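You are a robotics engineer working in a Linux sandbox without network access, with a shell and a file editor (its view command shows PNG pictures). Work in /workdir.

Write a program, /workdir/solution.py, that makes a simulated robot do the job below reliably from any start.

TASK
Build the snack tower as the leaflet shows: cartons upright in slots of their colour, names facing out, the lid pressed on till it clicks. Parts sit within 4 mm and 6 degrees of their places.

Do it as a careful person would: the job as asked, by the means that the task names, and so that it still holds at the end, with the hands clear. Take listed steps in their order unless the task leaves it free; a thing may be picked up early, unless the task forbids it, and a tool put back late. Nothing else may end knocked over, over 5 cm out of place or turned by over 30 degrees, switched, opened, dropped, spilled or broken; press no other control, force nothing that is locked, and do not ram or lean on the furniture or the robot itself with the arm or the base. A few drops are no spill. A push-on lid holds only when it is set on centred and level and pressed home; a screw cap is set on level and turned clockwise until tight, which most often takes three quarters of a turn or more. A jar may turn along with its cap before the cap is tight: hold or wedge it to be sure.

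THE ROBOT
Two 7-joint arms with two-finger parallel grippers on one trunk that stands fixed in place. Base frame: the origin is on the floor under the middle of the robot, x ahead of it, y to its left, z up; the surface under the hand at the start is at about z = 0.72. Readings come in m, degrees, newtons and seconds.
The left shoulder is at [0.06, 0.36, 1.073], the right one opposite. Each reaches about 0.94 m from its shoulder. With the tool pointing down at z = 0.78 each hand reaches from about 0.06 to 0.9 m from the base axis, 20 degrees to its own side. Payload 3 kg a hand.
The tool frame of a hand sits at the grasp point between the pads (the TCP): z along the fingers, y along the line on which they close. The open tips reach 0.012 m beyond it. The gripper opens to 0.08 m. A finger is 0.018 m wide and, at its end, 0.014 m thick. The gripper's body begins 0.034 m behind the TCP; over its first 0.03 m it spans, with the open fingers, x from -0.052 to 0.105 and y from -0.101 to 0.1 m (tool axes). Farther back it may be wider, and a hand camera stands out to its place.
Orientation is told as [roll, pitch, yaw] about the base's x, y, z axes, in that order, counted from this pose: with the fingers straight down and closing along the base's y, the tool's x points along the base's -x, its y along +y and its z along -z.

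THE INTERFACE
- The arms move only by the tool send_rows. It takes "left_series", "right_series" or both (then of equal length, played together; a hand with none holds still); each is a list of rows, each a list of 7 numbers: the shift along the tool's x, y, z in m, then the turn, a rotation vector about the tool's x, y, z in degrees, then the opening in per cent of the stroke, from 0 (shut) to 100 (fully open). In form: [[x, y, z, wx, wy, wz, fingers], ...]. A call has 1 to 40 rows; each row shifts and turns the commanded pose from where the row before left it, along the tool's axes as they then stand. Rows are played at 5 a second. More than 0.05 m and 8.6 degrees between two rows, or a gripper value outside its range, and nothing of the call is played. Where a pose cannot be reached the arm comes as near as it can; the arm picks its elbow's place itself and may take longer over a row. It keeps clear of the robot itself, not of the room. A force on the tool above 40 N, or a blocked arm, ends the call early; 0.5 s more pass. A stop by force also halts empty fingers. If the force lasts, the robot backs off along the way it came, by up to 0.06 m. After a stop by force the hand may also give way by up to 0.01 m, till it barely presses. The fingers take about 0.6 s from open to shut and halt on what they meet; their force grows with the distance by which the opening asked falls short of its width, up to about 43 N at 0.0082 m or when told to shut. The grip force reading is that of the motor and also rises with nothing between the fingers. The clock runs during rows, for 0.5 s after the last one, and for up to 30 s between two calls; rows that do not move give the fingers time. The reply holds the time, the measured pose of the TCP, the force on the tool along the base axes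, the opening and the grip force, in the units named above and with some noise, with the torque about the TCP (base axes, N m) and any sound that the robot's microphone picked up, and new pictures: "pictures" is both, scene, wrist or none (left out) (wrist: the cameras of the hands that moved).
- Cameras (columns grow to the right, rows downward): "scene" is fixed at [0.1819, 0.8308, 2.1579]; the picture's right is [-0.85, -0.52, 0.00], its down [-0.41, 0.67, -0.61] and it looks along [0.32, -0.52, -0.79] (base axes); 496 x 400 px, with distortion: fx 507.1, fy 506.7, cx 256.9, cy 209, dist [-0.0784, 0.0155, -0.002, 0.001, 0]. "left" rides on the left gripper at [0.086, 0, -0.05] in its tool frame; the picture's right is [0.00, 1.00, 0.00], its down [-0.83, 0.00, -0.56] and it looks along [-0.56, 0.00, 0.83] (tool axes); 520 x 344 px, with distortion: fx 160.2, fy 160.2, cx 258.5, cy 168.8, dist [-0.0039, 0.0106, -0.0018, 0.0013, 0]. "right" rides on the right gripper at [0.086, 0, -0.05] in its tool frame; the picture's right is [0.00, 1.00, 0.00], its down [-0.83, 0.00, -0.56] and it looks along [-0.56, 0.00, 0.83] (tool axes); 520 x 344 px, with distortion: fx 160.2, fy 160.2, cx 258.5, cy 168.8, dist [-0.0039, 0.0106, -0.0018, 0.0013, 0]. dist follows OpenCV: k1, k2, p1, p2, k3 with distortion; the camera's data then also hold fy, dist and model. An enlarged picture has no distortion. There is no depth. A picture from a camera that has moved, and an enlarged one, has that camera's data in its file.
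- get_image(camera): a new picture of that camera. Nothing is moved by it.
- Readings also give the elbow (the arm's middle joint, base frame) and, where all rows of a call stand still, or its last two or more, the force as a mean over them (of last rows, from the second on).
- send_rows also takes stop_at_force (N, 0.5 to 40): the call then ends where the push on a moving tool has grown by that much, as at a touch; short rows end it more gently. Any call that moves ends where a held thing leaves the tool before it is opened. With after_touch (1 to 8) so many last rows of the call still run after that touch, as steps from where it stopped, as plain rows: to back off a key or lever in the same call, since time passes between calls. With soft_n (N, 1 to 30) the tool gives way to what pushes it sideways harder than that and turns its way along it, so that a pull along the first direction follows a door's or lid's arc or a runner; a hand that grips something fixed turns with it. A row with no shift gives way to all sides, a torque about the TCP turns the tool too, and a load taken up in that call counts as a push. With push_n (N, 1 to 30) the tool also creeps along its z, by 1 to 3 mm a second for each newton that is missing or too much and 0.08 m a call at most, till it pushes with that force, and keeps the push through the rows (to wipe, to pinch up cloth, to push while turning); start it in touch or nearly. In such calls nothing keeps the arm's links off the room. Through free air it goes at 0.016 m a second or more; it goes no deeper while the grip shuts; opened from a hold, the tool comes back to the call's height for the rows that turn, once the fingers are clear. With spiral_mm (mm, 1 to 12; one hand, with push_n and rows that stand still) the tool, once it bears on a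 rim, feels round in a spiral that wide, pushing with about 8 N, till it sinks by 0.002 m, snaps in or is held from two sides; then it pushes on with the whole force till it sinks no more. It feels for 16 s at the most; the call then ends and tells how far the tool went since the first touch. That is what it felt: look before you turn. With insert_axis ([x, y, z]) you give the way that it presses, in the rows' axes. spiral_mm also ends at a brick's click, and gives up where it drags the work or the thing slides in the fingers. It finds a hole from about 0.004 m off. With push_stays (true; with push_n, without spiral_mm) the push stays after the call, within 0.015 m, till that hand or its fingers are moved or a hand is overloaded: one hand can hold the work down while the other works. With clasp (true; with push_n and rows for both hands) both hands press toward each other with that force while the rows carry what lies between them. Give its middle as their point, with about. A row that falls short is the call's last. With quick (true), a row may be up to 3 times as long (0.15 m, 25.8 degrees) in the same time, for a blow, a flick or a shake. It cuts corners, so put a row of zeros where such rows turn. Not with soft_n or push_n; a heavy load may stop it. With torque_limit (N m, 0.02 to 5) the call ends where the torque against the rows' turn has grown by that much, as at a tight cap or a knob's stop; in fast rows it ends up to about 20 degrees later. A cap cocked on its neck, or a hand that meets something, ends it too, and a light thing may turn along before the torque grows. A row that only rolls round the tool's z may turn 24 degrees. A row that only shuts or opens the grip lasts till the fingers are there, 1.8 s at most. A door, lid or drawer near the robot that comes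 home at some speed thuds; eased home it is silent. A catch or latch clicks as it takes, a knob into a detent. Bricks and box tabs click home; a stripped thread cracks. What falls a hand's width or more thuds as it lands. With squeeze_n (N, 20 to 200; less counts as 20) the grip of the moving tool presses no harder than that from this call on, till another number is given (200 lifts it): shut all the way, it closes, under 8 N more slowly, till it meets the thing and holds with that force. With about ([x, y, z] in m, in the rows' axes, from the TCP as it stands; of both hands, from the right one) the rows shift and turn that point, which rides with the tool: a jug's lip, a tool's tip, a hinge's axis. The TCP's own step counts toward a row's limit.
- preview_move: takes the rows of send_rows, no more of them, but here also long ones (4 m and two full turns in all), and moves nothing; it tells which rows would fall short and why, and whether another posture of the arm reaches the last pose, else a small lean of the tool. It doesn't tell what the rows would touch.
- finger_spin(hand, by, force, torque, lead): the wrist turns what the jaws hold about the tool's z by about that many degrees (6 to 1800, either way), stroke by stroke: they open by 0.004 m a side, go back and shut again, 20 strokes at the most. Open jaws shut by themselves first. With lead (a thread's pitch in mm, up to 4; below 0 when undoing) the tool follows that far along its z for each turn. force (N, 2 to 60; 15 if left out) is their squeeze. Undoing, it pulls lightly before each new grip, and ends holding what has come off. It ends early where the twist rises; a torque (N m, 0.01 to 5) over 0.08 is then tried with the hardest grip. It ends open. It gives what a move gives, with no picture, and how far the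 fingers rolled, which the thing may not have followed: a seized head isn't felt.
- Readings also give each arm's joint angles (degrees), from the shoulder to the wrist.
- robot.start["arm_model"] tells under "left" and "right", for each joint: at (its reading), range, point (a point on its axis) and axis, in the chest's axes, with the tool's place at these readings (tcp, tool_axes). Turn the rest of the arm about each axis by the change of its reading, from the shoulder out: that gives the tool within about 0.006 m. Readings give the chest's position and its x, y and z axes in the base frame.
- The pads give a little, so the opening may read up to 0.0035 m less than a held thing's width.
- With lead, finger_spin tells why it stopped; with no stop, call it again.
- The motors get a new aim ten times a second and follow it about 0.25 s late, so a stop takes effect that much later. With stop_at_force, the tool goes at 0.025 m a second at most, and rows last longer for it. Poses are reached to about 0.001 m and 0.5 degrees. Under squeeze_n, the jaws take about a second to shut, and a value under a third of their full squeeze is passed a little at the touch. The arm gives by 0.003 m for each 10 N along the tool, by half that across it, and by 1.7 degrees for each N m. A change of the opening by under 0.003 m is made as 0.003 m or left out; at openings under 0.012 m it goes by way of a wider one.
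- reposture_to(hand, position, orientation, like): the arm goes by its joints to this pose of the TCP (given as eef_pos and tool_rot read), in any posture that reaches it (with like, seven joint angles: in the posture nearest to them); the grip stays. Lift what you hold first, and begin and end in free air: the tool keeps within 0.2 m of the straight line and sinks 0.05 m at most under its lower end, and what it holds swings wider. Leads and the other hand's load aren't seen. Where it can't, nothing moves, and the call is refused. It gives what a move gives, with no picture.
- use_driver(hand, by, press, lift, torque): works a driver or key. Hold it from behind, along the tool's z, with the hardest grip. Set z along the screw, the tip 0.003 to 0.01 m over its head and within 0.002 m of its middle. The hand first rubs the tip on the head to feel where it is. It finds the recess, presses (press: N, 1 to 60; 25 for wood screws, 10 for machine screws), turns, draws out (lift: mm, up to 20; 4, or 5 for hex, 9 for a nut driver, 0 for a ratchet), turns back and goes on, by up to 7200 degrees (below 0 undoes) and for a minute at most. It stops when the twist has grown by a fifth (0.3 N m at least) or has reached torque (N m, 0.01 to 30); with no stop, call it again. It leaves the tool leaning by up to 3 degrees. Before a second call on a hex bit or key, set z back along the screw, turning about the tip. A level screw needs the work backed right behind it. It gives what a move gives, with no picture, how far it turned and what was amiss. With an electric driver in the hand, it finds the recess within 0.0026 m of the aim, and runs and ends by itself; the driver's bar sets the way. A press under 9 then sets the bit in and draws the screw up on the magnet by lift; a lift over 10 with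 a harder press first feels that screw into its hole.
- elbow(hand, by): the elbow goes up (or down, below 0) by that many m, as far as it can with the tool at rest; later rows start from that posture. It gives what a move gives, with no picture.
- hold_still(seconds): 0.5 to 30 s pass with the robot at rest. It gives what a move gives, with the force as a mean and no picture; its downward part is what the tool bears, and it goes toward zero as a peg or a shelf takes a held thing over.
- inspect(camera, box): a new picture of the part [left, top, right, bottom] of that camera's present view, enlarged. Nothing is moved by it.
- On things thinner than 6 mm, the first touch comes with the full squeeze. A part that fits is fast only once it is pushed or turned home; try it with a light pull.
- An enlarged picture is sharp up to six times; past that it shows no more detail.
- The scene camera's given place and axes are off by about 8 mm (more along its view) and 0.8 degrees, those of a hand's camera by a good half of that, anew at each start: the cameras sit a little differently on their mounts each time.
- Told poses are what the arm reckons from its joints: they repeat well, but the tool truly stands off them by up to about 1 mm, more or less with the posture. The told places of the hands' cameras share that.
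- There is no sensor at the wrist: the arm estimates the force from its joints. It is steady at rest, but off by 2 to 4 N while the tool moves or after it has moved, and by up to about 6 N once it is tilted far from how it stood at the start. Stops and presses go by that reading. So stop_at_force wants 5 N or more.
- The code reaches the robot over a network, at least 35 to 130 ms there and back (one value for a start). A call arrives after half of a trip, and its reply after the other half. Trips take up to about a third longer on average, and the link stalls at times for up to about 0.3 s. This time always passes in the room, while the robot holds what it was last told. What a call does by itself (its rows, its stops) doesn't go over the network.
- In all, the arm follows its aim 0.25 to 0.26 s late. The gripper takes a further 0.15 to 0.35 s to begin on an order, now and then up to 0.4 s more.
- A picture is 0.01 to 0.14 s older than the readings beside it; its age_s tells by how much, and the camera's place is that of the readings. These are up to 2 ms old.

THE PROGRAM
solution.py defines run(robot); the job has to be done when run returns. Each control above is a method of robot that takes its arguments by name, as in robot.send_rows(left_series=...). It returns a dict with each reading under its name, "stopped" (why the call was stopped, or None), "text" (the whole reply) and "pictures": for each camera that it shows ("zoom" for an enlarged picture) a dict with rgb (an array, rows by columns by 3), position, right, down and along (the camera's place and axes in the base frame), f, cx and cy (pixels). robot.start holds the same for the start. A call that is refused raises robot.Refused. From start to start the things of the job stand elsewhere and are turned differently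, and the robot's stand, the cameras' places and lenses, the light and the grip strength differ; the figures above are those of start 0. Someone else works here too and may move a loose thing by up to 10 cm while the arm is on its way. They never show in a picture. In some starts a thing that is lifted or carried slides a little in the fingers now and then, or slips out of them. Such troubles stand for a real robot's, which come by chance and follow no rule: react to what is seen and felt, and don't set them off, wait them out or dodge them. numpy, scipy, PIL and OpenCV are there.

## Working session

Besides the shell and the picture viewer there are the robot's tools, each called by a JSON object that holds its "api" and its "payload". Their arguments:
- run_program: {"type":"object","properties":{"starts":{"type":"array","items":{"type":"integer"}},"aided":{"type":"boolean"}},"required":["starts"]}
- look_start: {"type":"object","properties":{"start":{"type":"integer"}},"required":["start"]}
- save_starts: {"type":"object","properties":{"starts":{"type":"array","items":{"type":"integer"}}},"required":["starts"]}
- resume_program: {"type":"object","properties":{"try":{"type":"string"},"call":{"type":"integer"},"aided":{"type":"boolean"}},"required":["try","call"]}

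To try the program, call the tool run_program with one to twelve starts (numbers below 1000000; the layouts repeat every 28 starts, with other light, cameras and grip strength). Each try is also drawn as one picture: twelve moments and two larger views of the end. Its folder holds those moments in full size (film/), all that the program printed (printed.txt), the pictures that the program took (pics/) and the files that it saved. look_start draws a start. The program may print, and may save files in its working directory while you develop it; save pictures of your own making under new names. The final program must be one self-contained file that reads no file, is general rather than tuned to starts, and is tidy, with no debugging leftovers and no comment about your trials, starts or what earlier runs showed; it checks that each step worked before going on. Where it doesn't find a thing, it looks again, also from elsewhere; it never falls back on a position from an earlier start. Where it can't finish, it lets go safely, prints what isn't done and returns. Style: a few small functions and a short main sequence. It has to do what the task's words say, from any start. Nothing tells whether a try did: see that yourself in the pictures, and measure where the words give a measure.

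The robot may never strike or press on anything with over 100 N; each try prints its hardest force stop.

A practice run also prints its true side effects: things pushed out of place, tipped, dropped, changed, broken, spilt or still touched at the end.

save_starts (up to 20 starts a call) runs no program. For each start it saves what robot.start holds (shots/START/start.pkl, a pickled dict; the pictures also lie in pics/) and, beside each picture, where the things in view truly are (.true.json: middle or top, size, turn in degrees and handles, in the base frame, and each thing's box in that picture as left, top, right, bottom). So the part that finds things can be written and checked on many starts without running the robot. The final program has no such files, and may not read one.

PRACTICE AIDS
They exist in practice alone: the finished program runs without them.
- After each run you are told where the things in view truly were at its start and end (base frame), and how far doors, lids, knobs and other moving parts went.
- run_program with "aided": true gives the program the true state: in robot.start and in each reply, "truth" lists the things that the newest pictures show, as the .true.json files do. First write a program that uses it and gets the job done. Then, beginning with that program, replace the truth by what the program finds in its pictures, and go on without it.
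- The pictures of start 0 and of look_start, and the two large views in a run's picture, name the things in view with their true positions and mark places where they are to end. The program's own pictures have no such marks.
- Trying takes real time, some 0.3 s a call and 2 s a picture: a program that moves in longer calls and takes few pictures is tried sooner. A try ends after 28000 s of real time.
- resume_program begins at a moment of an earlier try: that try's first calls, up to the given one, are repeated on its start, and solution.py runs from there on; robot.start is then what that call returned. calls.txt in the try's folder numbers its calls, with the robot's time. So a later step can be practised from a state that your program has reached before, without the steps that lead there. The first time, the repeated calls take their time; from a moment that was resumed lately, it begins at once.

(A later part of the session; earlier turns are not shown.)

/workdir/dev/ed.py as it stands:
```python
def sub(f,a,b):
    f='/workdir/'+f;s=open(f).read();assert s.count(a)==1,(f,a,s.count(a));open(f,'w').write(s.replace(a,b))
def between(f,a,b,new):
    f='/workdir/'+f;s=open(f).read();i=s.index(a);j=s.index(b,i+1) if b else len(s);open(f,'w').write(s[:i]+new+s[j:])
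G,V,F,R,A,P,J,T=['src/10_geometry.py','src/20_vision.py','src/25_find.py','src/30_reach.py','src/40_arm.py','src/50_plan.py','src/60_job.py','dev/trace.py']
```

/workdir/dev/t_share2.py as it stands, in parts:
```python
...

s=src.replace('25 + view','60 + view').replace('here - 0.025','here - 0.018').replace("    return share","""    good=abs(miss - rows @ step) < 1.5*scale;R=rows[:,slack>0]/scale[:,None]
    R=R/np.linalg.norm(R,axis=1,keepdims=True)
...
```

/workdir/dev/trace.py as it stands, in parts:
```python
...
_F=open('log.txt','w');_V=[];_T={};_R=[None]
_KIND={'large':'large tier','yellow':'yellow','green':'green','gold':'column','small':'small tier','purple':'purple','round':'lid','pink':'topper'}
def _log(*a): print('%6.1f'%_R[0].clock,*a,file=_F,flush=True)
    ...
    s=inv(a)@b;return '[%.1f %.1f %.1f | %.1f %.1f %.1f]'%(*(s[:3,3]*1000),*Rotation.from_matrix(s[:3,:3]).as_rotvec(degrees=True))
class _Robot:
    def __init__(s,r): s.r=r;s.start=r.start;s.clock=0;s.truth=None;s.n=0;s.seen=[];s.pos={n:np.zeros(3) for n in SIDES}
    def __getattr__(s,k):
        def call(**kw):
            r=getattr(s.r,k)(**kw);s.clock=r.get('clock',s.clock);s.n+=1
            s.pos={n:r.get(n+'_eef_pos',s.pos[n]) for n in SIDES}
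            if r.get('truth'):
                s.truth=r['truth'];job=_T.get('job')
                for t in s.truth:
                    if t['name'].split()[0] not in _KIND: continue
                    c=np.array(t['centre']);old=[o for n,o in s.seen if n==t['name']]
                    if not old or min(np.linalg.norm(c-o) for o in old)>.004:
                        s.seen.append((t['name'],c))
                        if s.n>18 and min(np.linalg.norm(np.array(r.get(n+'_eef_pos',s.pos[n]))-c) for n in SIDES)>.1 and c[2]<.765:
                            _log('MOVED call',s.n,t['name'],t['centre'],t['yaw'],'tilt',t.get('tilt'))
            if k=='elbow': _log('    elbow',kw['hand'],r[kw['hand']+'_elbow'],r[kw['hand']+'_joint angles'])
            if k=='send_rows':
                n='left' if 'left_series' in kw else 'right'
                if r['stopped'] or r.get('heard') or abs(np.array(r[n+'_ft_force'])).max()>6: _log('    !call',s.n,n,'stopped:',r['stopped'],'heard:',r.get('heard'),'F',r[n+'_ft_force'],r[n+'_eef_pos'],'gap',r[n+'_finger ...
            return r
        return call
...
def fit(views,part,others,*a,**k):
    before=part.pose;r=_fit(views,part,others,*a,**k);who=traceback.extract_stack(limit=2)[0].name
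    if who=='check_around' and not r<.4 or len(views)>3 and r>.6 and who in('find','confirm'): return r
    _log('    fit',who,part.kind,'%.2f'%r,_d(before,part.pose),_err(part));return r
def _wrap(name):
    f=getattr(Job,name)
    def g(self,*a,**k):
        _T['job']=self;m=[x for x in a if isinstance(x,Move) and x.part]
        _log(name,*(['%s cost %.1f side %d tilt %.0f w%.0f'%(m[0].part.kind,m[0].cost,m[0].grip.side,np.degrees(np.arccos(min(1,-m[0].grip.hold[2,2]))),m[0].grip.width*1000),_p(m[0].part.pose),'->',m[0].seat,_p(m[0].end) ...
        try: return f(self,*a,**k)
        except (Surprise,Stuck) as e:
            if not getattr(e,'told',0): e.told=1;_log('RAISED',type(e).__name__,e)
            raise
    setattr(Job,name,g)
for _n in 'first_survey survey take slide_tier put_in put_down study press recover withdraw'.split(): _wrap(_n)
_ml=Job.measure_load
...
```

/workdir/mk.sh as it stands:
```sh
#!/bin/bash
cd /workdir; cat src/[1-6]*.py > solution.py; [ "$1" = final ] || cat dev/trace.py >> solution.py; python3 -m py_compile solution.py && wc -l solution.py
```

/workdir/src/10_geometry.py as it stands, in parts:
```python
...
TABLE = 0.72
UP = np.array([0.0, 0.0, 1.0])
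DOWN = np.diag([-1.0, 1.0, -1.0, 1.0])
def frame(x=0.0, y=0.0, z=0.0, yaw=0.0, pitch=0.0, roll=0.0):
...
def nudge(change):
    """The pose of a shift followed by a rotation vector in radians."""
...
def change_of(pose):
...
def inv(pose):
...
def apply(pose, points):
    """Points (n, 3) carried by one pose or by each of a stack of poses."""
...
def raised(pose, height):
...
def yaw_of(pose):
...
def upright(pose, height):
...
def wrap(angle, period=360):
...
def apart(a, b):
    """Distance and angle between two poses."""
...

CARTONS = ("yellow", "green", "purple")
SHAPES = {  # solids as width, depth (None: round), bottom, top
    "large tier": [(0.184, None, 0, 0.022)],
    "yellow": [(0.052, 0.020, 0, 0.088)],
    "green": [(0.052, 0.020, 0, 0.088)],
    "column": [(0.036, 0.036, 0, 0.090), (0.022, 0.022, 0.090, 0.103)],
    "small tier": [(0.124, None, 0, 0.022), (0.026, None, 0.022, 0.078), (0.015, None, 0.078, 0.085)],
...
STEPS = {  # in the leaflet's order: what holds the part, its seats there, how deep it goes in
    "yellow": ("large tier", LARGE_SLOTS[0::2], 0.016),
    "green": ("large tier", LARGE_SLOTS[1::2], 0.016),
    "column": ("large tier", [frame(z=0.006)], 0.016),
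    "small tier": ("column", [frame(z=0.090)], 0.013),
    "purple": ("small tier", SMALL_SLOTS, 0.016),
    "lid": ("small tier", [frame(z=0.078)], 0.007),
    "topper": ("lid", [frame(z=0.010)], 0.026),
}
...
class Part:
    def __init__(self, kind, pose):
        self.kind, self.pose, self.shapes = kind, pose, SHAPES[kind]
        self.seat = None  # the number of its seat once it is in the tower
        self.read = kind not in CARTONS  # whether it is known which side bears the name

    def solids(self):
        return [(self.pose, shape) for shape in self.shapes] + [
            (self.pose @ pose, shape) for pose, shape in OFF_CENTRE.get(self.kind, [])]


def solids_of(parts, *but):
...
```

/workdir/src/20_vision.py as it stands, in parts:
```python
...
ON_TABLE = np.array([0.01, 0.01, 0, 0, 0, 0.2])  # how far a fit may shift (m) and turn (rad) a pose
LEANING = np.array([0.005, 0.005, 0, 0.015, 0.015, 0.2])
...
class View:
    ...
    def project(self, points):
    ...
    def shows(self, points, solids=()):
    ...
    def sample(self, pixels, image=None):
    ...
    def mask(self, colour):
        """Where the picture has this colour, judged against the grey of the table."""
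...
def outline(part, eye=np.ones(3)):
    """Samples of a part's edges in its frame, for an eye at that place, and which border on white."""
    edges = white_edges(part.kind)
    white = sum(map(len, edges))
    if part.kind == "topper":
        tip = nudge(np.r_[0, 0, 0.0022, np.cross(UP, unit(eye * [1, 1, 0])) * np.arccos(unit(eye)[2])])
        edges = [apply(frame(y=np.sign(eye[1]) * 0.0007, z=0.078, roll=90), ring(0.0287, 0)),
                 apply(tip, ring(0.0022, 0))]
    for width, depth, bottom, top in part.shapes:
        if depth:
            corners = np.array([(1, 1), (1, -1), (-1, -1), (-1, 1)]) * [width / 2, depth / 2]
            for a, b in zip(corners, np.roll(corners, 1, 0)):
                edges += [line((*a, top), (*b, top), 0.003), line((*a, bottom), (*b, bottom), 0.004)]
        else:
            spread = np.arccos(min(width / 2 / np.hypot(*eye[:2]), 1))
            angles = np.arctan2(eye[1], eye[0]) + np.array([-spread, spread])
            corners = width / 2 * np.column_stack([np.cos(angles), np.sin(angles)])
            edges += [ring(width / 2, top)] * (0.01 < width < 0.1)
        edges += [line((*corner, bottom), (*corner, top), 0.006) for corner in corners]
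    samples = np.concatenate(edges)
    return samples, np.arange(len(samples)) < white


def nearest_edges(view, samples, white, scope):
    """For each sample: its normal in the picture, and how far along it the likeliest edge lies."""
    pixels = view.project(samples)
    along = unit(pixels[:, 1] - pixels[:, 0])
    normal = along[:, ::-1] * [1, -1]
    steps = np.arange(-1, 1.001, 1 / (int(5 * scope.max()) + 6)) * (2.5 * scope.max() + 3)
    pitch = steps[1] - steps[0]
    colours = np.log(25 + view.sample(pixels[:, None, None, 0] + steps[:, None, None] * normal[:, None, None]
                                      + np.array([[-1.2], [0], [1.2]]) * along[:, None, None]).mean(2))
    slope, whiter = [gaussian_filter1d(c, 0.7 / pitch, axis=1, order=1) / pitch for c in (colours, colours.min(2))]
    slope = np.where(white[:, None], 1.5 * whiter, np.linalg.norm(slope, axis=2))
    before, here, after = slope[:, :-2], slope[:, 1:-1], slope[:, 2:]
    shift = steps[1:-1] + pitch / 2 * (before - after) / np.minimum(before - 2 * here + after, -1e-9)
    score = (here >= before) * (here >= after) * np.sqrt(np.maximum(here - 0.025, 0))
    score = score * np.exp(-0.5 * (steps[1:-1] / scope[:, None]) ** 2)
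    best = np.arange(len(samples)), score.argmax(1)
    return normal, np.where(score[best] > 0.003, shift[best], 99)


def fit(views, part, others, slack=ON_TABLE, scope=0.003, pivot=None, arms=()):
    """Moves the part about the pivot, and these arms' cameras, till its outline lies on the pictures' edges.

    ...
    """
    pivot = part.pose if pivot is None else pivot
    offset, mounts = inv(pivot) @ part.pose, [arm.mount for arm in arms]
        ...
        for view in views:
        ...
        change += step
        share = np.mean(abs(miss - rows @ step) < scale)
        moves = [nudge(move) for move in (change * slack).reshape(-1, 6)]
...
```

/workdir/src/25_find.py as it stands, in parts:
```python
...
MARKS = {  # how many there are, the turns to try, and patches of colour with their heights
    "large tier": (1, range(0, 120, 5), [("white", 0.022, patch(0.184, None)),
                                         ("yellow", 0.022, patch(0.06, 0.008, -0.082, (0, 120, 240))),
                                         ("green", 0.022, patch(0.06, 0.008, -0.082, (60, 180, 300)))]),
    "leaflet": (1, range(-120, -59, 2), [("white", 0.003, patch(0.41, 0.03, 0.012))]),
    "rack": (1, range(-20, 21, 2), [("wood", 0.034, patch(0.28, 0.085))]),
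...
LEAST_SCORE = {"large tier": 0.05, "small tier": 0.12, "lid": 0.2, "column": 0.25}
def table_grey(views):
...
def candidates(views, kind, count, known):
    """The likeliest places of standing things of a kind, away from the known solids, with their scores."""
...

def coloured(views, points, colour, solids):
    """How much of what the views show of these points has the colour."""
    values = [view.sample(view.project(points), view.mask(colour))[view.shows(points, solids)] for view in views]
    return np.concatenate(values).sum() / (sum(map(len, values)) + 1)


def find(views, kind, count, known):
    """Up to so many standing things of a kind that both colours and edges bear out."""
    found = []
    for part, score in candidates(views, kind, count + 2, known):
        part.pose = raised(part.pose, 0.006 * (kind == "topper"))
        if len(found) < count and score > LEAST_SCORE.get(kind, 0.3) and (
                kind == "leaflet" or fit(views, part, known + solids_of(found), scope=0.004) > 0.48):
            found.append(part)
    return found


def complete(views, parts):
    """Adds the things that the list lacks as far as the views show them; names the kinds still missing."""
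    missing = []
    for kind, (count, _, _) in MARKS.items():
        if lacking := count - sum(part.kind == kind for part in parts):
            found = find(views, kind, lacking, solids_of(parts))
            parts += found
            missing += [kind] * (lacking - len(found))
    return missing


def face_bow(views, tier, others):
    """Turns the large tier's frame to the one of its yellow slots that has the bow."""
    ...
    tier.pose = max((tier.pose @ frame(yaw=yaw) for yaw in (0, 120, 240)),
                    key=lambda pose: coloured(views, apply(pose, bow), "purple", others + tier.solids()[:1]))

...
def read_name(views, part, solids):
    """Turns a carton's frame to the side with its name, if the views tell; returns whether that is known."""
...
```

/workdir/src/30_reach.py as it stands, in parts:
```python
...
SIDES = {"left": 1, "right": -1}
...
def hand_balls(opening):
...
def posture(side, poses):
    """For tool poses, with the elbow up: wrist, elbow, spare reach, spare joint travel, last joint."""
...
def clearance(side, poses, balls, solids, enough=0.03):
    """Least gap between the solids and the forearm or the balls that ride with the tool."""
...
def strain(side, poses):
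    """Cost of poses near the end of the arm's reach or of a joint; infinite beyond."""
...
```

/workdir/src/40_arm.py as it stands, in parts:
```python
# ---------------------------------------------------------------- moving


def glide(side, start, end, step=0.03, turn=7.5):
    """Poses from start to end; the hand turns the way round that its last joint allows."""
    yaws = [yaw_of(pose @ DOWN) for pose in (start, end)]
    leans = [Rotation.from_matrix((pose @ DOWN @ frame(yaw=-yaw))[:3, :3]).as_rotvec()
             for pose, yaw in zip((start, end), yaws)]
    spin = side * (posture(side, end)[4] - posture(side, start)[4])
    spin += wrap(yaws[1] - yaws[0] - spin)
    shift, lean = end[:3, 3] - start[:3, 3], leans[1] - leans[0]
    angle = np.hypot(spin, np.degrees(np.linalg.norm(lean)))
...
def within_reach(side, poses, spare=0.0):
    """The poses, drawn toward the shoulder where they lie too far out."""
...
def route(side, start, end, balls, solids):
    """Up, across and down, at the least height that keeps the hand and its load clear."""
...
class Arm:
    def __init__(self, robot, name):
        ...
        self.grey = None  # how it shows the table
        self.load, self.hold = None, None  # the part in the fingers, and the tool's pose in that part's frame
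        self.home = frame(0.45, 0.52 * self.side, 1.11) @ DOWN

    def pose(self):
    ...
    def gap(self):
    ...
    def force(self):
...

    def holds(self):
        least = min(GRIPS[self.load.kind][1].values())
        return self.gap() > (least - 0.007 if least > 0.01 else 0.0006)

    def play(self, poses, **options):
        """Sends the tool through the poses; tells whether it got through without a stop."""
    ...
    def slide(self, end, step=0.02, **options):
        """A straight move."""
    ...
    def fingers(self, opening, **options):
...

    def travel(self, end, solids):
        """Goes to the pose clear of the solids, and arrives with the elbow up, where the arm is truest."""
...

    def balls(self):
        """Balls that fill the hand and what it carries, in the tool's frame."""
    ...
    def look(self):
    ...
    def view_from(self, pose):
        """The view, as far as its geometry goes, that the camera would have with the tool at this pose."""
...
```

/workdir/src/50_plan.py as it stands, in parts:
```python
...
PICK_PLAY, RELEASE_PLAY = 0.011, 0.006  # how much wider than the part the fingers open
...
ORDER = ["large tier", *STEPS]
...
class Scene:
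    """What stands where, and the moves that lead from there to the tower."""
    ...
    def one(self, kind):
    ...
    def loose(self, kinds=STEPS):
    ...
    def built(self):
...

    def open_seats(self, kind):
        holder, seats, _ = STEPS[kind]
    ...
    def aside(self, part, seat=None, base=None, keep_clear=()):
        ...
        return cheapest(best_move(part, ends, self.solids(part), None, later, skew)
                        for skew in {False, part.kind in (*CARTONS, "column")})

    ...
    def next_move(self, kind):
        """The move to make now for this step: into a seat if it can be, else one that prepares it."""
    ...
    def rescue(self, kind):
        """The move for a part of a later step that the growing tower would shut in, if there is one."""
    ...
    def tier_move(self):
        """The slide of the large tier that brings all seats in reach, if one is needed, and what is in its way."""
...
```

View /workdir/start0/pics/000_scene.png

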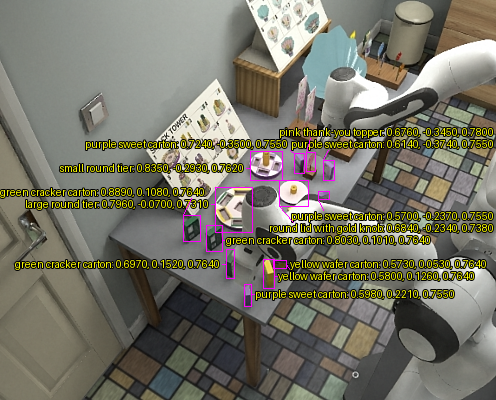

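```bash
cd /workdir && cp -r src src_v1 && cat > /tmp/e1.py <<'EOF'
exec(open('/workdir/dev/ed.py').read())
# geometry
sub(G,'''        self.kind, self.pose, self.shapes = kind, pose, SHAPES[kind]
''','''        self.kind, self.pose = kind, pose
''')
sub(G,'for shape in self.shapes] + [','for shape in SHAPES[self.kind]] + [')
sub(G,'CARTONS = ("yellow", "green", "purple")\n','CARTONS = ("yellow", "green", "purple")\nBOXES = (*CARTONS, "column")\n')
sub(G,'"topper": ("lid", [frame(z=0.010)], 0.026),','"topper": ("lid", [frame(z=0.0115)], 0.0245),')
# vision
sub(V,'in part.shapes:','in SHAPES[part.kind]:')
sub(V,'np.log(25 + view','np.log(60 + view')
sub(V,'here - 0.025','here - 0.018')
sub(V,'share = np.mean(abs(miss - rows @ step) < scale)','share = np.mean(abs(miss - rows @ step) < 1.5 * scale)')
sub(V,'pivot = part.pose if pivot is None else pivot','pivot = frame(*part.pose[:3, 3]) if pivot is None else pivot')
# find
between(F,'def coloured(','def complete(','''def coloured(views, points, colour, solids):
    """How much of what the views show of these points has the colour; NaN if they show too little."""
    values = np.concatenate([view.sample(view.project(points), view.mask(colour))[view.shows(points, solids)]
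                             for view in views])
    return values.mean() if len(values) > 5 else np.nan


def match(views, part, others, slack=ON_TABLE, scope=0.003):
    """Fits a part, and tells how well its edges, and the colour of a box, bear the result out."""
    share = fit(views, part, others, slack, scope)
    if part.kind in BOXES:
        width, depth, _, height = SHAPES[part.kind][0]
        top = np.array(list(product(np.linspace(-0.42, 0.42, 7) * width, np.linspace(-0.35, 0.35, 4) * depth, [height])))
        share *= np.fmin(coloured(views, apply(part.pose, top), MARKS[part.kind][2][0][0], others + part.solids()) / 0.4, 1)
    return share


def find(views, kind, count, known):
    """Up to so many standing things of a kind that both colours and edges bear out."""
    found = []
    for part, score in candidates(views, kind, count + 2, known):
        part.pose = raised(part.pose, 0.006 * (kind == "topper"))
        if len(found) < count and score > LEAST_SCORE.get(kind, 0.3) and (
                kind == "leaflet" or match(views, part, known + solids_of(found), scope=0.004) > 0.52):
            found.append(part)
    return found


''')
sub(F,'key=lambda pose: coloured(views, apply(pose, bow), "purple", others + tier.solids()[:1]))',
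      'key=lambda pose: np.fmax(coloured(views, apply(pose, bow), "purple", others + tier.solids()[:1]), 0))')
# arm
sub(A,'''# ---------------------------------------------------------------- moving

''','''# ---------------------------------------------------------------- moving


class Surprise(Exception):
    """Things are not as they were last seen."""


class Stuck(Exception):
    """The job can't go on."""

''')
between(A,'    def holds(self):','    def play(','''    def holds(self):
        return self.gap() - self.opening > 0.0006

''')
between(A,'    def travel(','    def balls(','''    def grasp(self, kind, width):
        """Shuts the fingers on a part; on a carton step by step, and only so far that it stays whole."""
        if kind not in CARTONS:
            return self.fingers(0, squeeze_n=200)
        for opening in np.arange(width - 0.0045, 0.008, -0.003):
            self.fingers(opening, squeeze_n=20)
            if self.gap() - opening > 0.002:
                break

    def travel(self, end, solids):
        """Goes to the pose clear of the solids, and arrives with the elbow up, where the arm is truest."""
        if not self.play(route(self.side, self.aim, end, self.balls(), solids)):
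            raise Surprise(self.reply["stopped"])
        if np.linalg.norm(posture(self.side, end)[1] - self.reply[self.name + "_elbow"]) > 0.06:
            self.reply = self.robot.elbow(hand=self.name, by=0.2)
            self.aim = self.pose()
            self.slide(end)

''')
sub(A,'''        self.load, self.hold = None, None  # the part in the fingers, and the tool's pose in that part's frame
''','''        self.load, self.hold = None, None  # the part in the fingers, and the tool's pose in that part's frame
        self.holds_seen, self.way_back = [], None
''')
# plan
sub(P,'part.kind in (*CARTONS, "column")}','part.kind in BOXES}')
EOF
python3 /tmp/e1.py && cat > src/60_job.py <<'EOF'
# ---------------------------------------------------------------- the job

HOVER = 0.045
OVERVIEW = [(0.52, 0.28, 0), (0.6, 0.06, 0), (0.75, 0.08, -150), (0.8, 0.3, -180)]  # x, y, yaw of the left hand
ANYTHING = [(frame(), (4, 4, 0, 0.99))]  # the space in which things on the table may be
IN_HAND = np.array([0.005, 0.001, 0.005, 0.01, 0.12, 0.04])
EDGE_ON = np.array([0.004, 0.001, 0.001, 0.01, 0.02, 0.04])  # the hand sees little of the topper that it holds
IN_SEAT = np.array([0.002, 0.002, 0.0005, 0.02, 0.02, 0.08])
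TRIES = [(0, 0), (0, 0), (0.002, 0), (-0.002, 0), (0, 0.002), (0, -0.002), (0.004, 0), (-0.004, 0)]


class Job:
    def __init__(self, robot):
        self.arms = {side: Arm(robot, name) for name, side in SIDES.items()}
        self.scene = None

    def solids(self, *but):
        return self.scene.solids(*but) if self.scene else ANYTHING

    def call_up(self, side):
        """The arm of that side, with the other one out of its way."""
        other = self.arms[-side]
        if apart(other.aim, other.home)[0] > 0.02:
            other.travel(other.home, self.solids())
        return self.arms[side]

    # ------------------------------------------------------------ looking

    def overview(self, shift=0.0):
        views = []
        for side in sorted(self.arms, key=lambda side: -apart(self.arms[side].aim, self.arms[side].home)[0]):
            arm = self.call_up(side)
            if arm.aim[2, 3] < 0.99:
                arm.travel(within_reach(side, [raised(arm.aim, 0.99 - arm.aim[2, 3])])[0], self.solids())
            arm.opening = 0.08
            for x, y, yaw in OVERVIEW:
                arm.travel(frame(x - abs(shift) / 2, side * (y + shift), 1.04, side * yaw) @ DOWN, ANYTHING)
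                views.append(arm.look())
            arm.grey = table_grey(views[-len(OVERVIEW):]) if arm.grey is None else arm.grey
        return views

    def calibrate(self, views):
        """Finds the large tier, and by it how the cameras truly sit."""
        arms = list(self.arms.values())
        for tier, _ in candidates(views, "large tier", 5, []):
            if fit(views, tier, [], scope=0.008, arms=arms) > 0.5:
                return tier
            for arm in arms:
                arm.mount = np.eye(4)
        return None

    def first_survey(self):
        views, parts = [], []
        for shift in (0, 0.08, -0.08):
            views += self.overview(shift)
            if parts or (parts := [tier] if (tier := self.calibrate(views)) else []):
                if not complete(views, parts):
                    break
        else:
            raise Stuck("not found: " + ", ".join(complete(views, parts) if parts else ["large tier"]))
        self.scene = Scene(parts)
        tier = self.scene.one("large tier")
        parts.append(Part("stand", raised(self.scene.one("topper").pose, -0.006)))
        for side in (views[-1].arm.side, -views[-1].arm.side):
            arm = self.call_up(side)
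            for yaw in (-140, -60, 20):
                pose = frame(*tier.pose[:2, 3], 0.94, side * yaw) @ DOWN @ frame(x=-0.03)
                pose = within_reach(side, [pose], 0.01)[0]
                if clearance(side, pose[None], arm.balls(), self.solids())[0] > 0.02:
                    arm.travel(pose, self.solids())
                    views.append(arm.look())
        if fit(views, tier, solids_of(parts, tier), arms=list(self.arms.values())) < 0.6:
            self.survey()
        else:
            face_bow(views, tier, solids_of(parts, tier))
            if self.update(views):
                self.survey()

    def update(self, views):
        """Measures every part anew, and searches for those that have left their places; names the missing."""
        scene, parts = self.scene, self.scene.parts
        if not self.confirm(views, scene.one("large tier")):
            raise Stuck("the large tier has gone")
        parts[:] = [part for part in parts if part.kind not in STEPS or (
            self.confirm(views, part) if part.seat is None else not self.likeness(views, part)[0] < 0.3)]
        missing = complete(views, parts)
        for topper in scene.loose(["topper"]):
            scene.one("stand").pose = upright(topper.pose, TABLE)
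        for part in scene.loose(CARTONS):
            read_name(views, part, solids_of(parts))
        return missing

    def survey(self):
        views = []
        for shift in (0, 0.08, -0.08):
            views += self.overview(shift)
            if not (missing := self.update(views)):
                return
        raise Stuck("not found: " + ", ".join(missing))

    def likeness(self, views, part, slack=ON_TABLE, scope=0.003):
        """How well the views bear out the part about where it was, and the pose that they show."""
        trial = copy(part)
        return match(views, trial, solids_of(self.scene.parts, part), slack, scope), trial.pose

    def confirm(self, views, part, least=0.5):
        """Whether the part is still about where it was; if so, its pose is refined."""
        share, pose = self.likeness(views, part, LEANING if part.kind == "topper" else ON_TABLE)
        if share > 0.55:
            self.scene.shift(part, pose)
        return not share <= least

    def check_around(self, view, *but):
        """Raises Surprise if a part near the hand is not where it was."""
        for part in self.scene.loose(ORDER[:-1]):
            if part not in but and apart(part.pose, view.told)[0] < 0.33:
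                if self.likeness([view], part, ON_TABLE / 5, 0.002)[0] < 0.25:
                    raise Surprise(f"a {part.kind} is not where it was")

    def vantage(self, arm, poses, points):
        """Of the poses that the arm can take, the first from which it sees most of the points."""
        poses, solids = np.array(poses), self.solids(arm.load)
        free = np.isfinite(strain(arm.side, poses)) & (clearance(arm.side, poses, arm.balls(), solids) > 0.012)
        seen = []
        for pose in poses:
            load = Part(arm.load.kind, pose @ inv(arm.hold)).solids() if arm.load else []
            seen.append(arm.view_from(pose).shows(points, solids + load).mean())
        return poses[np.argmax(free * (1 + np.minimum(seen, 0.8 * np.max(seen * free))))]

    def looks_at(self, arm, part, pose):
        """The view of the part from this pose; for the flat topper, views from both sides of it."""
        views = []
        for aside in (0.045, -0.045) if part.kind == "topper" else ():
            poses = [pose] + [raised(pose, rise) @ frame(y=aside) for rise in (0, 0.03, 0.06)]
            arm.travel(self.vantage(arm, poses[1:], part.pose[None, :3, 3] + 0.11 * UP), self.solids())
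            views.append(arm.look())
        arm.travel(pose, self.solids())
        return views or [arm.look()]

    def study(self, part):
        """Reads a carton's faces from close by."""
        width, depth, _, height = SHAPES[part.kind][0]
        face = np.array(list(product((-0.3 * width, 0.3 * width), [-depth / 2], (0.25 * height, 0.6 * height))))
        for turn in (0, 180) * 2:
            side = 1 if part.pose[1, 3] > -0.05 else -1
            arm, pose = self.call_up(side), part.pose @ frame(yaw=turn)
            poses = [pose @ frame(x, -out, z, 90 + yaw) @ DOWN for z in (0.14, 0.18, 0.24) for out in (0.03, 0.08)
                     for x in (0, -0.05, 0.05) for yaw in (0, 50, -50)]
            arm.travel(self.vantage(arm, poses, apply(pose, face)), self.solids())
            view = arm.look()
            if not self.confirm([view], part):
                raise Surprise(f"a {part.kind} is not where it was")
            if read_name([view], part, self.solids()):
                return
        raise Stuck(f"the name on a {part.kind} carton can't be read")

    # ------------------------------------------------------------ handling

    def reach_for(self, move):
        """Comes over the part, measures it once more and goes down around it."""
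        arm, part = self.call_up(move.grip.side), move.part
        arm.opening = move.grip.width + PICK_PLAY * (part.kind != "large tier")
        views = self.looks_at(arm, part, raised(part.pose @ move.grip.hold, HOVER))
        if not self.confirm(views, part):
            raise Surprise(f"the {part.kind} is not where it was")
        self.check_around(views[-1], part)
        goal = part.pose @ move.grip.hold
        arm.slide(raised(goal, HOVER))
        if not arm.slide(goal, 0.005, stop_at_force=8):
            arm.slide(raised(arm.aim, HOVER))
            raise Surprise(f"the hand met something on its way to the {part.kind}")
        return arm

    def slide_tier(self, move):
        """Spreads the fingers in the large tier's socket and draws it over the table."""
        arm, tier = self.reach_for(move), move.part
        arm.fingers(0.012, squeeze_n=200)
        arm.slide(move.end @ move.grip.hold, 0.005, stop_at_force=25)
        arm.fingers(0)
        tier.pose = upright(arm.pose() @ inv(move.grip.hold), TABLE)
        arm.slide(raised(arm.aim, 0.09))
        if not fit([arm.look()], tier, solids_of(self.scene.parts, tier), scope=0.007) > 0.6:
            raise Surprise("the large tier did not follow")

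    def take(self, move):
        arm, part, hold = self.reach_for(move), move.part, move.grip.hold
        arm.grasp(part.kind, move.grip.width)
        if part.kind in BOXES and arm.gap() < move.grip.width - 0.003:  # the fingers have turned it square
            hold = frame(*hold[:3, 3], -wrap(yaw_of(hold @ DOWN), 90)) @ frame(*-hold[:3, 3]) @ hold
        arm.load, arm.hold, arm.holds_seen = part, hold, [hold]
        arm.way_back = move._replace(end=part.pose)
        if not arm.holds():
            raise Surprise(f"the fingers missed the {part.kind}")
        return arm

    def measure_load(self, arm):
        """Looks how the part sits in the fingers, and goes by the median of the last three findings."""
        part, view = arm.load, arm.look()
        if not arm.holds():
            raise Surprise(f"the {part.kind} slipped out")
        slack = EDGE_ON if part.kind == "topper" else IN_HAND
        if fit([view], part, solids_of(self.scene.parts, part), slack, pivot=arm.pose()) > 0.5:
            arm.holds_seen.append(inv(part.pose) @ arm.pose())
            shifts = [change_of(arm.hold @ inv(hold)) for hold in arm.holds_seen[-3:]]
            arm.hold = inv(nudge(np.median(shifts, 0))) @ arm.hold
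        part.pose = arm.pose() @ inv(arm.hold)
        return view

    def put_down(self, arm, move, wary=True):
        """Stands the part on the table."""
        part, goal = move.part, move.end @ move.grip.hold
        arm.travel(raised(goal, 0.03), self.solids(part))
        view = self.measure_load(arm)
        if wary:
            self.check_around(view, part)
        end = upright(goal @ inv(arm.hold), move.end[2, 3])
        arm.slide(raised(end @ arm.hold, 0.025))
        arm.slide(raised(end @ arm.hold, -0.0005), 0.004, stop_at_force=6)
        self.let_go(arm, move.grip.width + PICK_PLAY)
        part.pose = upright(part.pose, move.end[2, 3])
        if not self.confirm([arm.look()], part) and wary:
            raise Surprise(f"the {part.kind} does not stand where it was set down")

    def bring(self, arm, move):
        """Carries the part over its seat, and measures both."""
        part = move.part
        holder, depth = self.scene.one(STEPS[part.kind][0]), STEPS[part.kind][2]
        pose = raised(move.end @ arm.hold, SHAPES[part.kind][0][3] + 0.008 if part.kind in CARTONS else depth + 0.035)
        if part.kind in ("small tier", "lid"):  # they hide what is under them
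            poses = [frame(yaw=turn) @ frame(x=out) @ frame(yaw=-turn) @ raised(pose, rise) for out in (0, 0.09, 0.13)
                     for rise in (0, 0.03) for turn in range(0, 360, 30) if out or not turn]
            pose = self.vantage(arm, poses, apply(holder.pose, outline(holder)[0][:, 0]))
        arm.travel(pose, self.solids(part))
        if not self.confirm([self.measure_load(arm)], holder, 0.35):
            raise Surprise(f"the {holder.kind} is not where it was")

    def insert(self, arm, holder, seat, depth):
        """Lowers the part into its seat by feel; returns how much it stops short."""
        part = arm.load
        goal = holder.pose @ seat @ arm.hold
        arm.travel(raised(goal, max(arm.aim[2, 3] - goal[2, 3], depth + 0.008)), self.solids(part))
        arm.slide(raised(goal, depth + 0.015), 0.005, stop_at_force=8)
        for x, y in TRIES:
            view = self.measure_load(arm)
            if part.kind == "topper":
                self.confirm([view], holder)
            goal = holder.pose @ seat @ arm.hold @ frame(x, y)
            arm.slide(raised(goal, depth + 0.005), 0.005, stop_at_force=8)
            arm.slide(raised(goal, {"lid": 0.001, "topper": -0.002}.get(part.kind, 0)), 0.003, stop_at_force=6)
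            short = arm.pose()[2, 3] - goal[2, 3]
            if short < max(depth - 0.007, 0.0045):
                return short
            if part.kind == "topper":  # the touch tells how far the stick stands out
                arm.hold = raised(arm.hold, short - depth)
            arm.holds_seen = []
            arm.slide(raised(arm.aim, 0.008))
        raise Surprise(f"the {part.kind} did not go in")

    def press(self, arm, goal):
        """Presses the lid harder and harder till it clicks."""
        rest, arm.heard = arm.force(), ""
        for depth in np.arange(0, 0.016, 0.001):
            arm.play([raised(goal, -depth)] * 2)
            if "snap" in arm.heard or arm.force() - rest > 31:
                break
        arm.slide(goal)
        if "snap" not in arm.heard:
            raise Stuck("the lid did not click")

    def put_in(self, arm, move):
        """Sets the part into its seat in the tower, and looks whether it sits right."""
        part, grip = move.part, move.grip
        holder_kind, seats, depth = STEPS[part.kind]
        holder = self.scene.one(holder_kind)
        seat = inv(holder.pose) @ move.end
        self.bring(arm, move)
        short = self.insert(arm, holder, seat, depth)
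        if not arm.holds():
            raise Surprise(f"the {part.kind} slipped out")
        if part.kind == "lid":
            self.press(arm, holder.pose @ seat @ arm.hold)
        elif short > 0.002:  # it sticks half way: let it sink by itself, and set it straight
            arm.fingers(grip.width + RELEASE_PLAY)
            arm.slide(holder.pose @ seat @ grip.hold, 0.004, stop_at_force=6)
            arm.grasp(part.kind, grip.width)
        self.let_go(arm, grip.width + RELEASE_PLAY)
        part.pose, part.seat = holder.pose @ seats[move.seat], move.seat
        share, pose = self.likeness(self.looks_at(arm, part, arm.aim), part, IN_SEAT)
        off, angle = apart(part.pose, pose)
        if share < 0.4 or off > 0.004 or angle > 6:
            raise Surprise(f"the {part.kind} does not sit right")

    def let_go(self, arm, opening):
        arm.load.pose = arm.pose() @ inv(arm.hold)
        arm.load = None
        arm.fingers(opening)
        arm.slide(raised(arm.aim, HOVER), 0.01)

    def carry_out(self, move):
        if move.cost == np.inf:
            raise Stuck("no way to grip the next part")
        arm = self.take(move)
        (self.put_down if move.seat is None else self.put_in)(arm, move)

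    def empty_hands(self):
        """Stands what a hand still holds back where it came from."""
        for arm in self.arms.values():
            if arm.load and arm.holds():
                self.put_down(arm, arm.way_back, wary=False)
            arm.load = None

    # ------------------------------------------------------------ the steps

    def place_tier(self):
        move, in_way = self.scene.tier_move()
        for part in in_way:
            self.carry_out(self.scene.aside(part, None, move.end, move.part.solids()))
        if move.part:
            self.slide_tier(move)

    def fill(self, kind):
        while self.scene.open_seats(kind):
            for part in self.scene.loose([kind]):
                if not part.read:
                    self.study(part)
            self.carry_out(self.scene.rescue(kind) or self.scene.next_move(kind))

    def build(self):
        """Takes the leaflet's steps; after a surprise it looks at everything anew and goes on."""
        for attempt in range(10):
            try:
                if attempt:
                    self.empty_hands()
                    self.survey()
                if len(self.scene.built()) == 1:
                    self.place_tier()
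                for kind in STEPS:
                    self.fill(kind)
                return
            except Surprise as surprise:
                print("Looking again:", surprise)
        raise Stuck("too much went wrong")

    def withdraw(self):
        self.empty_hands()
        for arm in self.arms.values():
            arm.travel(arm.home, self.solids())

    def undone(self):
        seated = [part.kind for part in self.scene.built()] if self.scene else []
        return [kind for kind, (_, seats, _) in STEPS.items() if seated.count(kind) < len(seats)]


def run(robot):
    job = Job(robot)
    try:
        job.first_survey()
        job.build()
    except (Stuck, Surprise) as reason:
        print("Stopped:", reason)
    job.withdraw()
    print("Not in place: " + ", ".join(job.undone()) if job.undone() else "The tower is built.")
EOF
cat > /tmp/e2.py <<'EOF'
exec(open('/workdir/dev/ed.py').read())
sub(P,'''    def open_seats(self, kind):''','''    def shift(self, part, pose):
        """Notes a part's new pose; the parts of the tower go together."""
        change = pose @ inv(part.pose)
        for moved in self.built() if part in self.built() else [part]:
            moved.pose = change @ moved.pose

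    def open_seats(self, kind):''')
sub(T,"who=traceback.extract_stack(limit=2)[0].name\n","who=[f.name for f in traceback.extract_stack(limit=5)[:-1] if f.name not in('match','likeness','<listcomp>')][-1]\n")
sub(T,"""    if who=='check_around' and not r<.4 or len(views)>3 and r>.6 and who in('find','confirm'): return r
""","""    if who=='check_around' and not r<.4 or len(views)>3 and r>.65 and who in('find','confirm','update'): return r
""")
sub(T,"'first_survey survey take slide_tier put_in put_down study press recover withdraw'","'first_survey survey take slide_tier put_in put_down study press empty_hands withdraw'")
sub(T,"def _wrap(name):","""_col=coloured
def coloured(views,points,colour,solids):
    r=_col(views,points,colour,solids)
    if r<.6 and len(points)==28: _log('    colour',colour,'%.2f'%r,len(views))
    return r
def _wrap(name):""")
sub(T,"class _Robot:\n    def __init__(s,r): s.r=r;","class _Robot:\n    def __init__(s,r): s.r=r;s.Refused=r.Refused;")
EOF
python3 /tmp/e2.py && ./mk.sh && grep -n "snap\|crack" runs/016_start3/log.txt | head -3
```

```text
1360 solution.py
108: 324.2 MOVED call 146 green cracker carton [0.809, -0.131, 0.866] 57.0 tilt 0
113: 328.8 MOVED call 149 green cracker carton [0.809, -0.131, 0.803] 57.0 tilt 1
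125: 352.2 MOVED call 164 green cracker carton [0.76, -0.03, 0.866] 177.0 tilt 0
```

```bash
cd /workdir && grep -ho "heard: [a-z].\{0,30\}" runs/01[56]*/log.txt | sed 's/ F .*//' | sort | uniq -c; cat > /tmp/e3.py <<'EOF'
exec(open('/workdir/dev/ed.py').read())
between(J,'    def vantage(','    def study(','''    def vantage(self, arm, poses, points, otherwise):
        """Of the poses that the arm can take, the first from which it sees most of the points."""
        poses, solids = np.array(poses), self.solids(arm.load)
        poses = poses[np.isfinite(strain(arm.side, poses)) & (clearance(arm.side, poses, arm.balls(), solids) > 0.012)]
        seen = []
        for pose in poses:
            load = Part(arm.load.kind, pose @ inv(arm.hold)).solids() if arm.load else []
            seen.append(arm.view_from(pose).shows(points, solids + load).mean())
        return next((pose for pose, share in zip(poses, seen) if share >= 0.8 * max(seen)), otherwise)

    def looks_at(self, arm, part, pose):
        """The view of the part from this pose; for the flat topper, views from both sides of it."""
        views = []
        for aside in (0.045, -0.045) if part.kind == "topper" else ():
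            poses = [raised(pose, rise) @ frame(y=aside) for rise in (0, 0.03, 0.06)]
            arm.travel(self.vantage(arm, poses, part.pose[None, :3, 3] + 0.11 * UP, pose), self.solids())
            views.append(arm.look())
        arm.travel(pose, self.solids())
        return views or [arm.look()]

''')
sub(J,"apply(pose, face)), self.solids())","apply(pose, face), arm.aim), self.solids())")
sub(J,"outline(holder)[0][:, 0]))","outline(holder)[0][:, 0]), pose)")
EOF
python3 /tmp/e3.py && ./mk.sh && python3 - <<'EOF'
import numpy as np
exec(open('/workdir/dev/common.py').read())
a=frame(.5,.2,1)@DOWN
print(len(route(1,a,a,hand_balls(.08),[(frame(), (4, 4, 0, 0.72))])))
EOF
```

```text
      7 heard: crack
      7 heard: snap
1360 solution.py
1
```

{"api": "run_program", "payload": {"starts": [29,35], "aided": true}}

```text
start 29: the program ran to its end; ended at 914 s after 465 calls; force stops 0; side effects: none; picture: runs/021_start29/film.png
truly, at the start (base frame, m): large round tier middle [0.796, -0.02, 0.731], turned -90.0 degrees; yellow wafer carton middle [0.667, 0.19, 0.764], turned 92.0 degrees; green cracker carton middle [0.838, 0.265, 0.764], turned -73.0 degrees; yellow wafer carton middle [0.784, 0.208, 0.764], turned -120.0 degrees; green cracker carton middle [0.737, 0.132, 0.764], turned 175.0 degrees; yellow wafer carton middle [0.719, 0.256, 0.764], turned -145.0 degrees; green cracker carton middle [0.601, 0.002, 0.764], turned -66.0 degrees; gold square column middle [0.897, 0.137, 0.771], turned 105.0 degrees; small round tier middle [0.827, -0.316, 0.762], turned -85.0 degrees; purple sweet carton middle [0.673, -0.388, 0.755], turned 166.0 degrees; purple sweet carton middle [0.732, -0.173, 0.755], turned 62.0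 degrees; purple sweet carton middle [0.647, -0.084, 0.755], turned -34.0 degrees; purple sweet carton middle [0.599, -0.347, 0.755], turned -70.0 degrees; pink thank-you topper middle [0.676, -0.295, 0.78], turned -90.0 degrees; round lid with gold knob middle [0.629, -0.177, 0.738], turned -89.0 degrees; banknote on a skewer middle [0.652, -0.45, 0.849], turned -90.0 degrees
truly, at the end (base frame, m): large round tier middle [0.725, 0.004, 0.731], turned -127.0 degrees; yellow wafer carton middle [0.723, -0.066, 0.77], turned -6.0 degrees; green cracker carton middle [0.74, 0.064, 0.77], turned 173.0 degrees; yellow wafer carton middle [0.791, 0.024, 0.77], turned 113.0 degrees; green cracker carton middle [0.671, -0.026, 0.77], turned -67.0 degrees; yellow wafer carton middle [0.68, 0.039, 0.77], turned -127.0 degrees; green cracker carton middle [0.783, -0.04, 0.77], turned 52.0 degrees; gold square column middle [0.731, -0.001, 0.777], turned -37.0 degrees; small round tier middle [0.731, -0.001, 0.858], turned 142.0 degrees; purple sweet carton middle [0.673, -0.388, 0.755], turned 166.0 degrees; purple sweet carton middle [0.7, 0.022, 0.857], turned -128.0 degrees; purple sweet carton middle [0.707, -0.032, 0.857], turned -38.0 degrees; purple sweet carton middle [0.8, -0.316, 0.728], turned 50.0 degrees; pink thank-you topper middle [0.676, -0.295, 0.78], turned -90.0 degrees; round lid with gold knob middle [0.629, -0.177, 0.738], turned -89.0 degrees; banknote on a skewer middle [0.592, -0.495, 0.849], turned -90.0 degrees
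Looking again: the yellow did not go in
Looking again: stopped in row 4 (left hand): the held thing left the tool; the commanded pose is now the measured one
Looking again: stopped in row 4 (right hand): the held thing left the tool; the commanded pose is now the measured one
Looking again: stopped in row 9 (right hand): the held thing left the tool; the commanded pose is now the measured one
Stopped: not found: purple
Not in place: purple, lid, topper
real 885s cpu 57s views 129

start 35: the program ran to its end; ended at 618 s after 336 calls; force stops 0; side effects: none; picture: runs/021_start35/film.png
truly, at the start (base frame, m): large round tier middle [0.696, -0.07, 0.731], turned -90.0 degrees; yellow wafer carton middle [0.654, 0.176, 0.764], turned 108.0 degrees; green cracker carton middle [0.606, 0.17, 0.764], turned -89.0 degrees; yellow wafer carton middle [0.517, 0.083, 0.764], turned -135.0 degrees; green cracker carton middle [0.605, 0.061, 0.764], turned 164.0 degrees; yellow wafer carton middle [0.759, 0.167, 0.764], turned -33.0 degrees; green cracker carton middle [0.743, 0.067, 0.764], turned 30.0 degrees; gold square column middle [0.514, -0.001, 0.771], turned -21.0 degrees; small round tier middle [0.76, -0.4, 0.762], turned 95.0 degrees; purple sweet carton middle [0.466, -0.104, 0.755], turned -10.0 degrees; purple sweet carton middle [0.549, -0.095, 0.755], turned -7.0 degrees; purple sweet carton middle [0.475, -0.162, 0.755], turned 105.0 degrees; purple sweet carton middle [0.479, -0.359, 0.755], turned -90.0 degrees; pink thank-you topper middle [0.576, -0.345, 0.78], turned -90.0 degrees; round lid with gold knob middle [0.574, -0.226, 0.738], turned -91.0 degrees; banknote on a skewer middle [0.552, -0.5, 0.849], turned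 -90.0 degrees
truly, at the end (base frame, m): large round tier middle [0.696, -0.07, 0.731], turned -90.0 degrees; yellow wafer carton middle [0.738, -0.126, 0.77], turned 30.0 degrees; green cracker carton middle [0.673, -0.014, 0.77], turned -150.0 degrees; yellow wafer carton middle [0.641, -0.07, 0.77], turned -90.0 degrees; green cracker carton middle [0.77, -0.07, 0.77], turned 90.0 degrees; yellow wafer carton middle [0.737, -0.013, 0.77], turned 150.0 degrees; green cracker carton middle [0.673, -0.126, 0.77], turned -28.0 degrees; gold square column middle [0.705, -0.07, 0.777], turned -180.0 degrees; small round tier middle [0.706, -0.07, 0.858], turned 1.0 degrees; purple sweet carton middle [0.706, -0.109, 0.857], turned 1.0 degrees; purple sweet carton middle [0.667, -0.071, 0.857], turned -89.0 degrees; purple sweet carton middle [0.705, -0.031, 0.857], turned -179.0 degrees; pink thank-you topper middle [0.706, -0.069, 0.96], turned 88.0 degrees; round lid with gold knob middle [0.706, -0.07, 0.912], turned 179.0 degrees; banknote on a skewer middle [0.492, -0.545, 0.849], turned -90.0 degrees; banknote on a skewer middle [0.552, -0.5, 0.849], turned -90.0 degrees
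The tower is built.
real 656s cpu 23s views 82
```

```bash
cd /workdir && grep -n "RAISED\|!call\|MOVED.*0\.7[0-5][0-9]*\]" runs/021_start29/log.txt | sed 's/stopped in row \([0-9]*\) ([a-z]* hand): \(.\{22\}\).*heard/row \1 \2 heard/' | cut -c1-170
```

```text
62: 204.7     !call 90 left stopped: row 4 the force on the tool  heard: None F [-0.4, -0.2, 2.0] [0.7889, 0.0285, 0.8182] gap 0.0189
66: 208.4     !call 94 left stopped: row 6 the force on the tool  heard: None F [1.1, 1.7, 1.9] [0.7893, 0.0278, 0.8177] gap 0.0189
70: 212.1     !call 98 left stopped: row 6 the force on the tool  heard: None F [-0.6, 0.7, -0.4] [0.789, 0.0296, 0.818] gap 0.0189
74: 215.8     !call 102 left stopped: row 6 the force on the tool  heard: None F [0.9, 0.4, 0.9] [0.7896, 0.0266, 0.8185] gap 0.0189
78: 219.3     !call 106 left stopped: row 5 the force on the tool  heard: None F [0.6, 0.2, 0.3] [0.7915, 0.0293, 0.8181] gap 0.0189
82: 222.7     !call 110 left stopped: row 4 the force on the tool  heard: None F [1.4, 1.1, 1.7] [0.7874, 0.0277, 0.818] gap 0.0189
86: 226.5     !call 114 left stopped: row 5 the force on the tool  heard: None F [1.2, 0.5, 1.9] [0.7871, 0.0334, 0.8183] gap 0.0189
90: 230.2     !call 118 left stopped: row 5 the force on the tool  heard: None F [1.3, 0.5, 3.9] [0.79, 0.0256, 0.818] gap 0.0189
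91: 231.2 RAISED Surprise the yellow did not go in
146: 366.6     !call 191 left stopped: row 6 the force on the tool  heard: None F [0.1, 0.1, -0.7] [0.7421, 0.0636, 0.8159] gap 0.0187
150: 370.3     !call 195 left stopped: row 6 the force on the tool  heard: None F [0.8, -0.5, 0.8] [0.7405, 0.064, 0.8147] gap 0.0187
154: 373.8     !call 199 left stopped: row 5 the force on the tool  heard: None F [0.5, 0.1, -0.5] [0.7427, 0.0632, 0.8171] gap 0.0187
172: 417.3     !call 222 right stopped: row 7 the force on the tool  heard: None F [0.3, 0.7, 1.6] [0.7819, -0.0412, 0.8155] gap 0.019
182: 445.8     !call 237 left stopped: row 4 the held thing left th heard: None F [0.5, 2.2, 1.4] [0.8971, 0.1354, 0.9058] gap 0.0
183: 445.8 RAISED Surprise stopped in row 4 (left hand): the held thing left the tool; the commanded pose is now the measured one
274: 693.2 MOVED call 364 purple sweet carton [0.767, -0.289, 0.755] 56.0 tilt 2
275: 693.2     !call 364 right stopped: row 4 the held thing left th heard: None F [1.2, -0.7, 1.4] [0.7654, -0.2871, 0.8716] gap 0.0323
276: 693.2 RAISED Surprise stopped in row 4 (right hand): the held thing left the tool; the commanded pose is now the measured one
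293: 756.1 MOVED call 391 purple sweet carton [0.8, -0.316, 0.728] 50.0 tilt 90
294: 756.1     !call 391 right stopped: row 9 the held thing left th heard: thud F [1.1, -1.0, 0.3] [0.7666, -0.2849, 0.9593] gap 0.0323
295: 756.1 RAISED Surprise stopped in row 9 (right hand): the held thing left the tool; the commanded pose is now the measured one
335: 897.8 RAISED Stuck not found: purple
```

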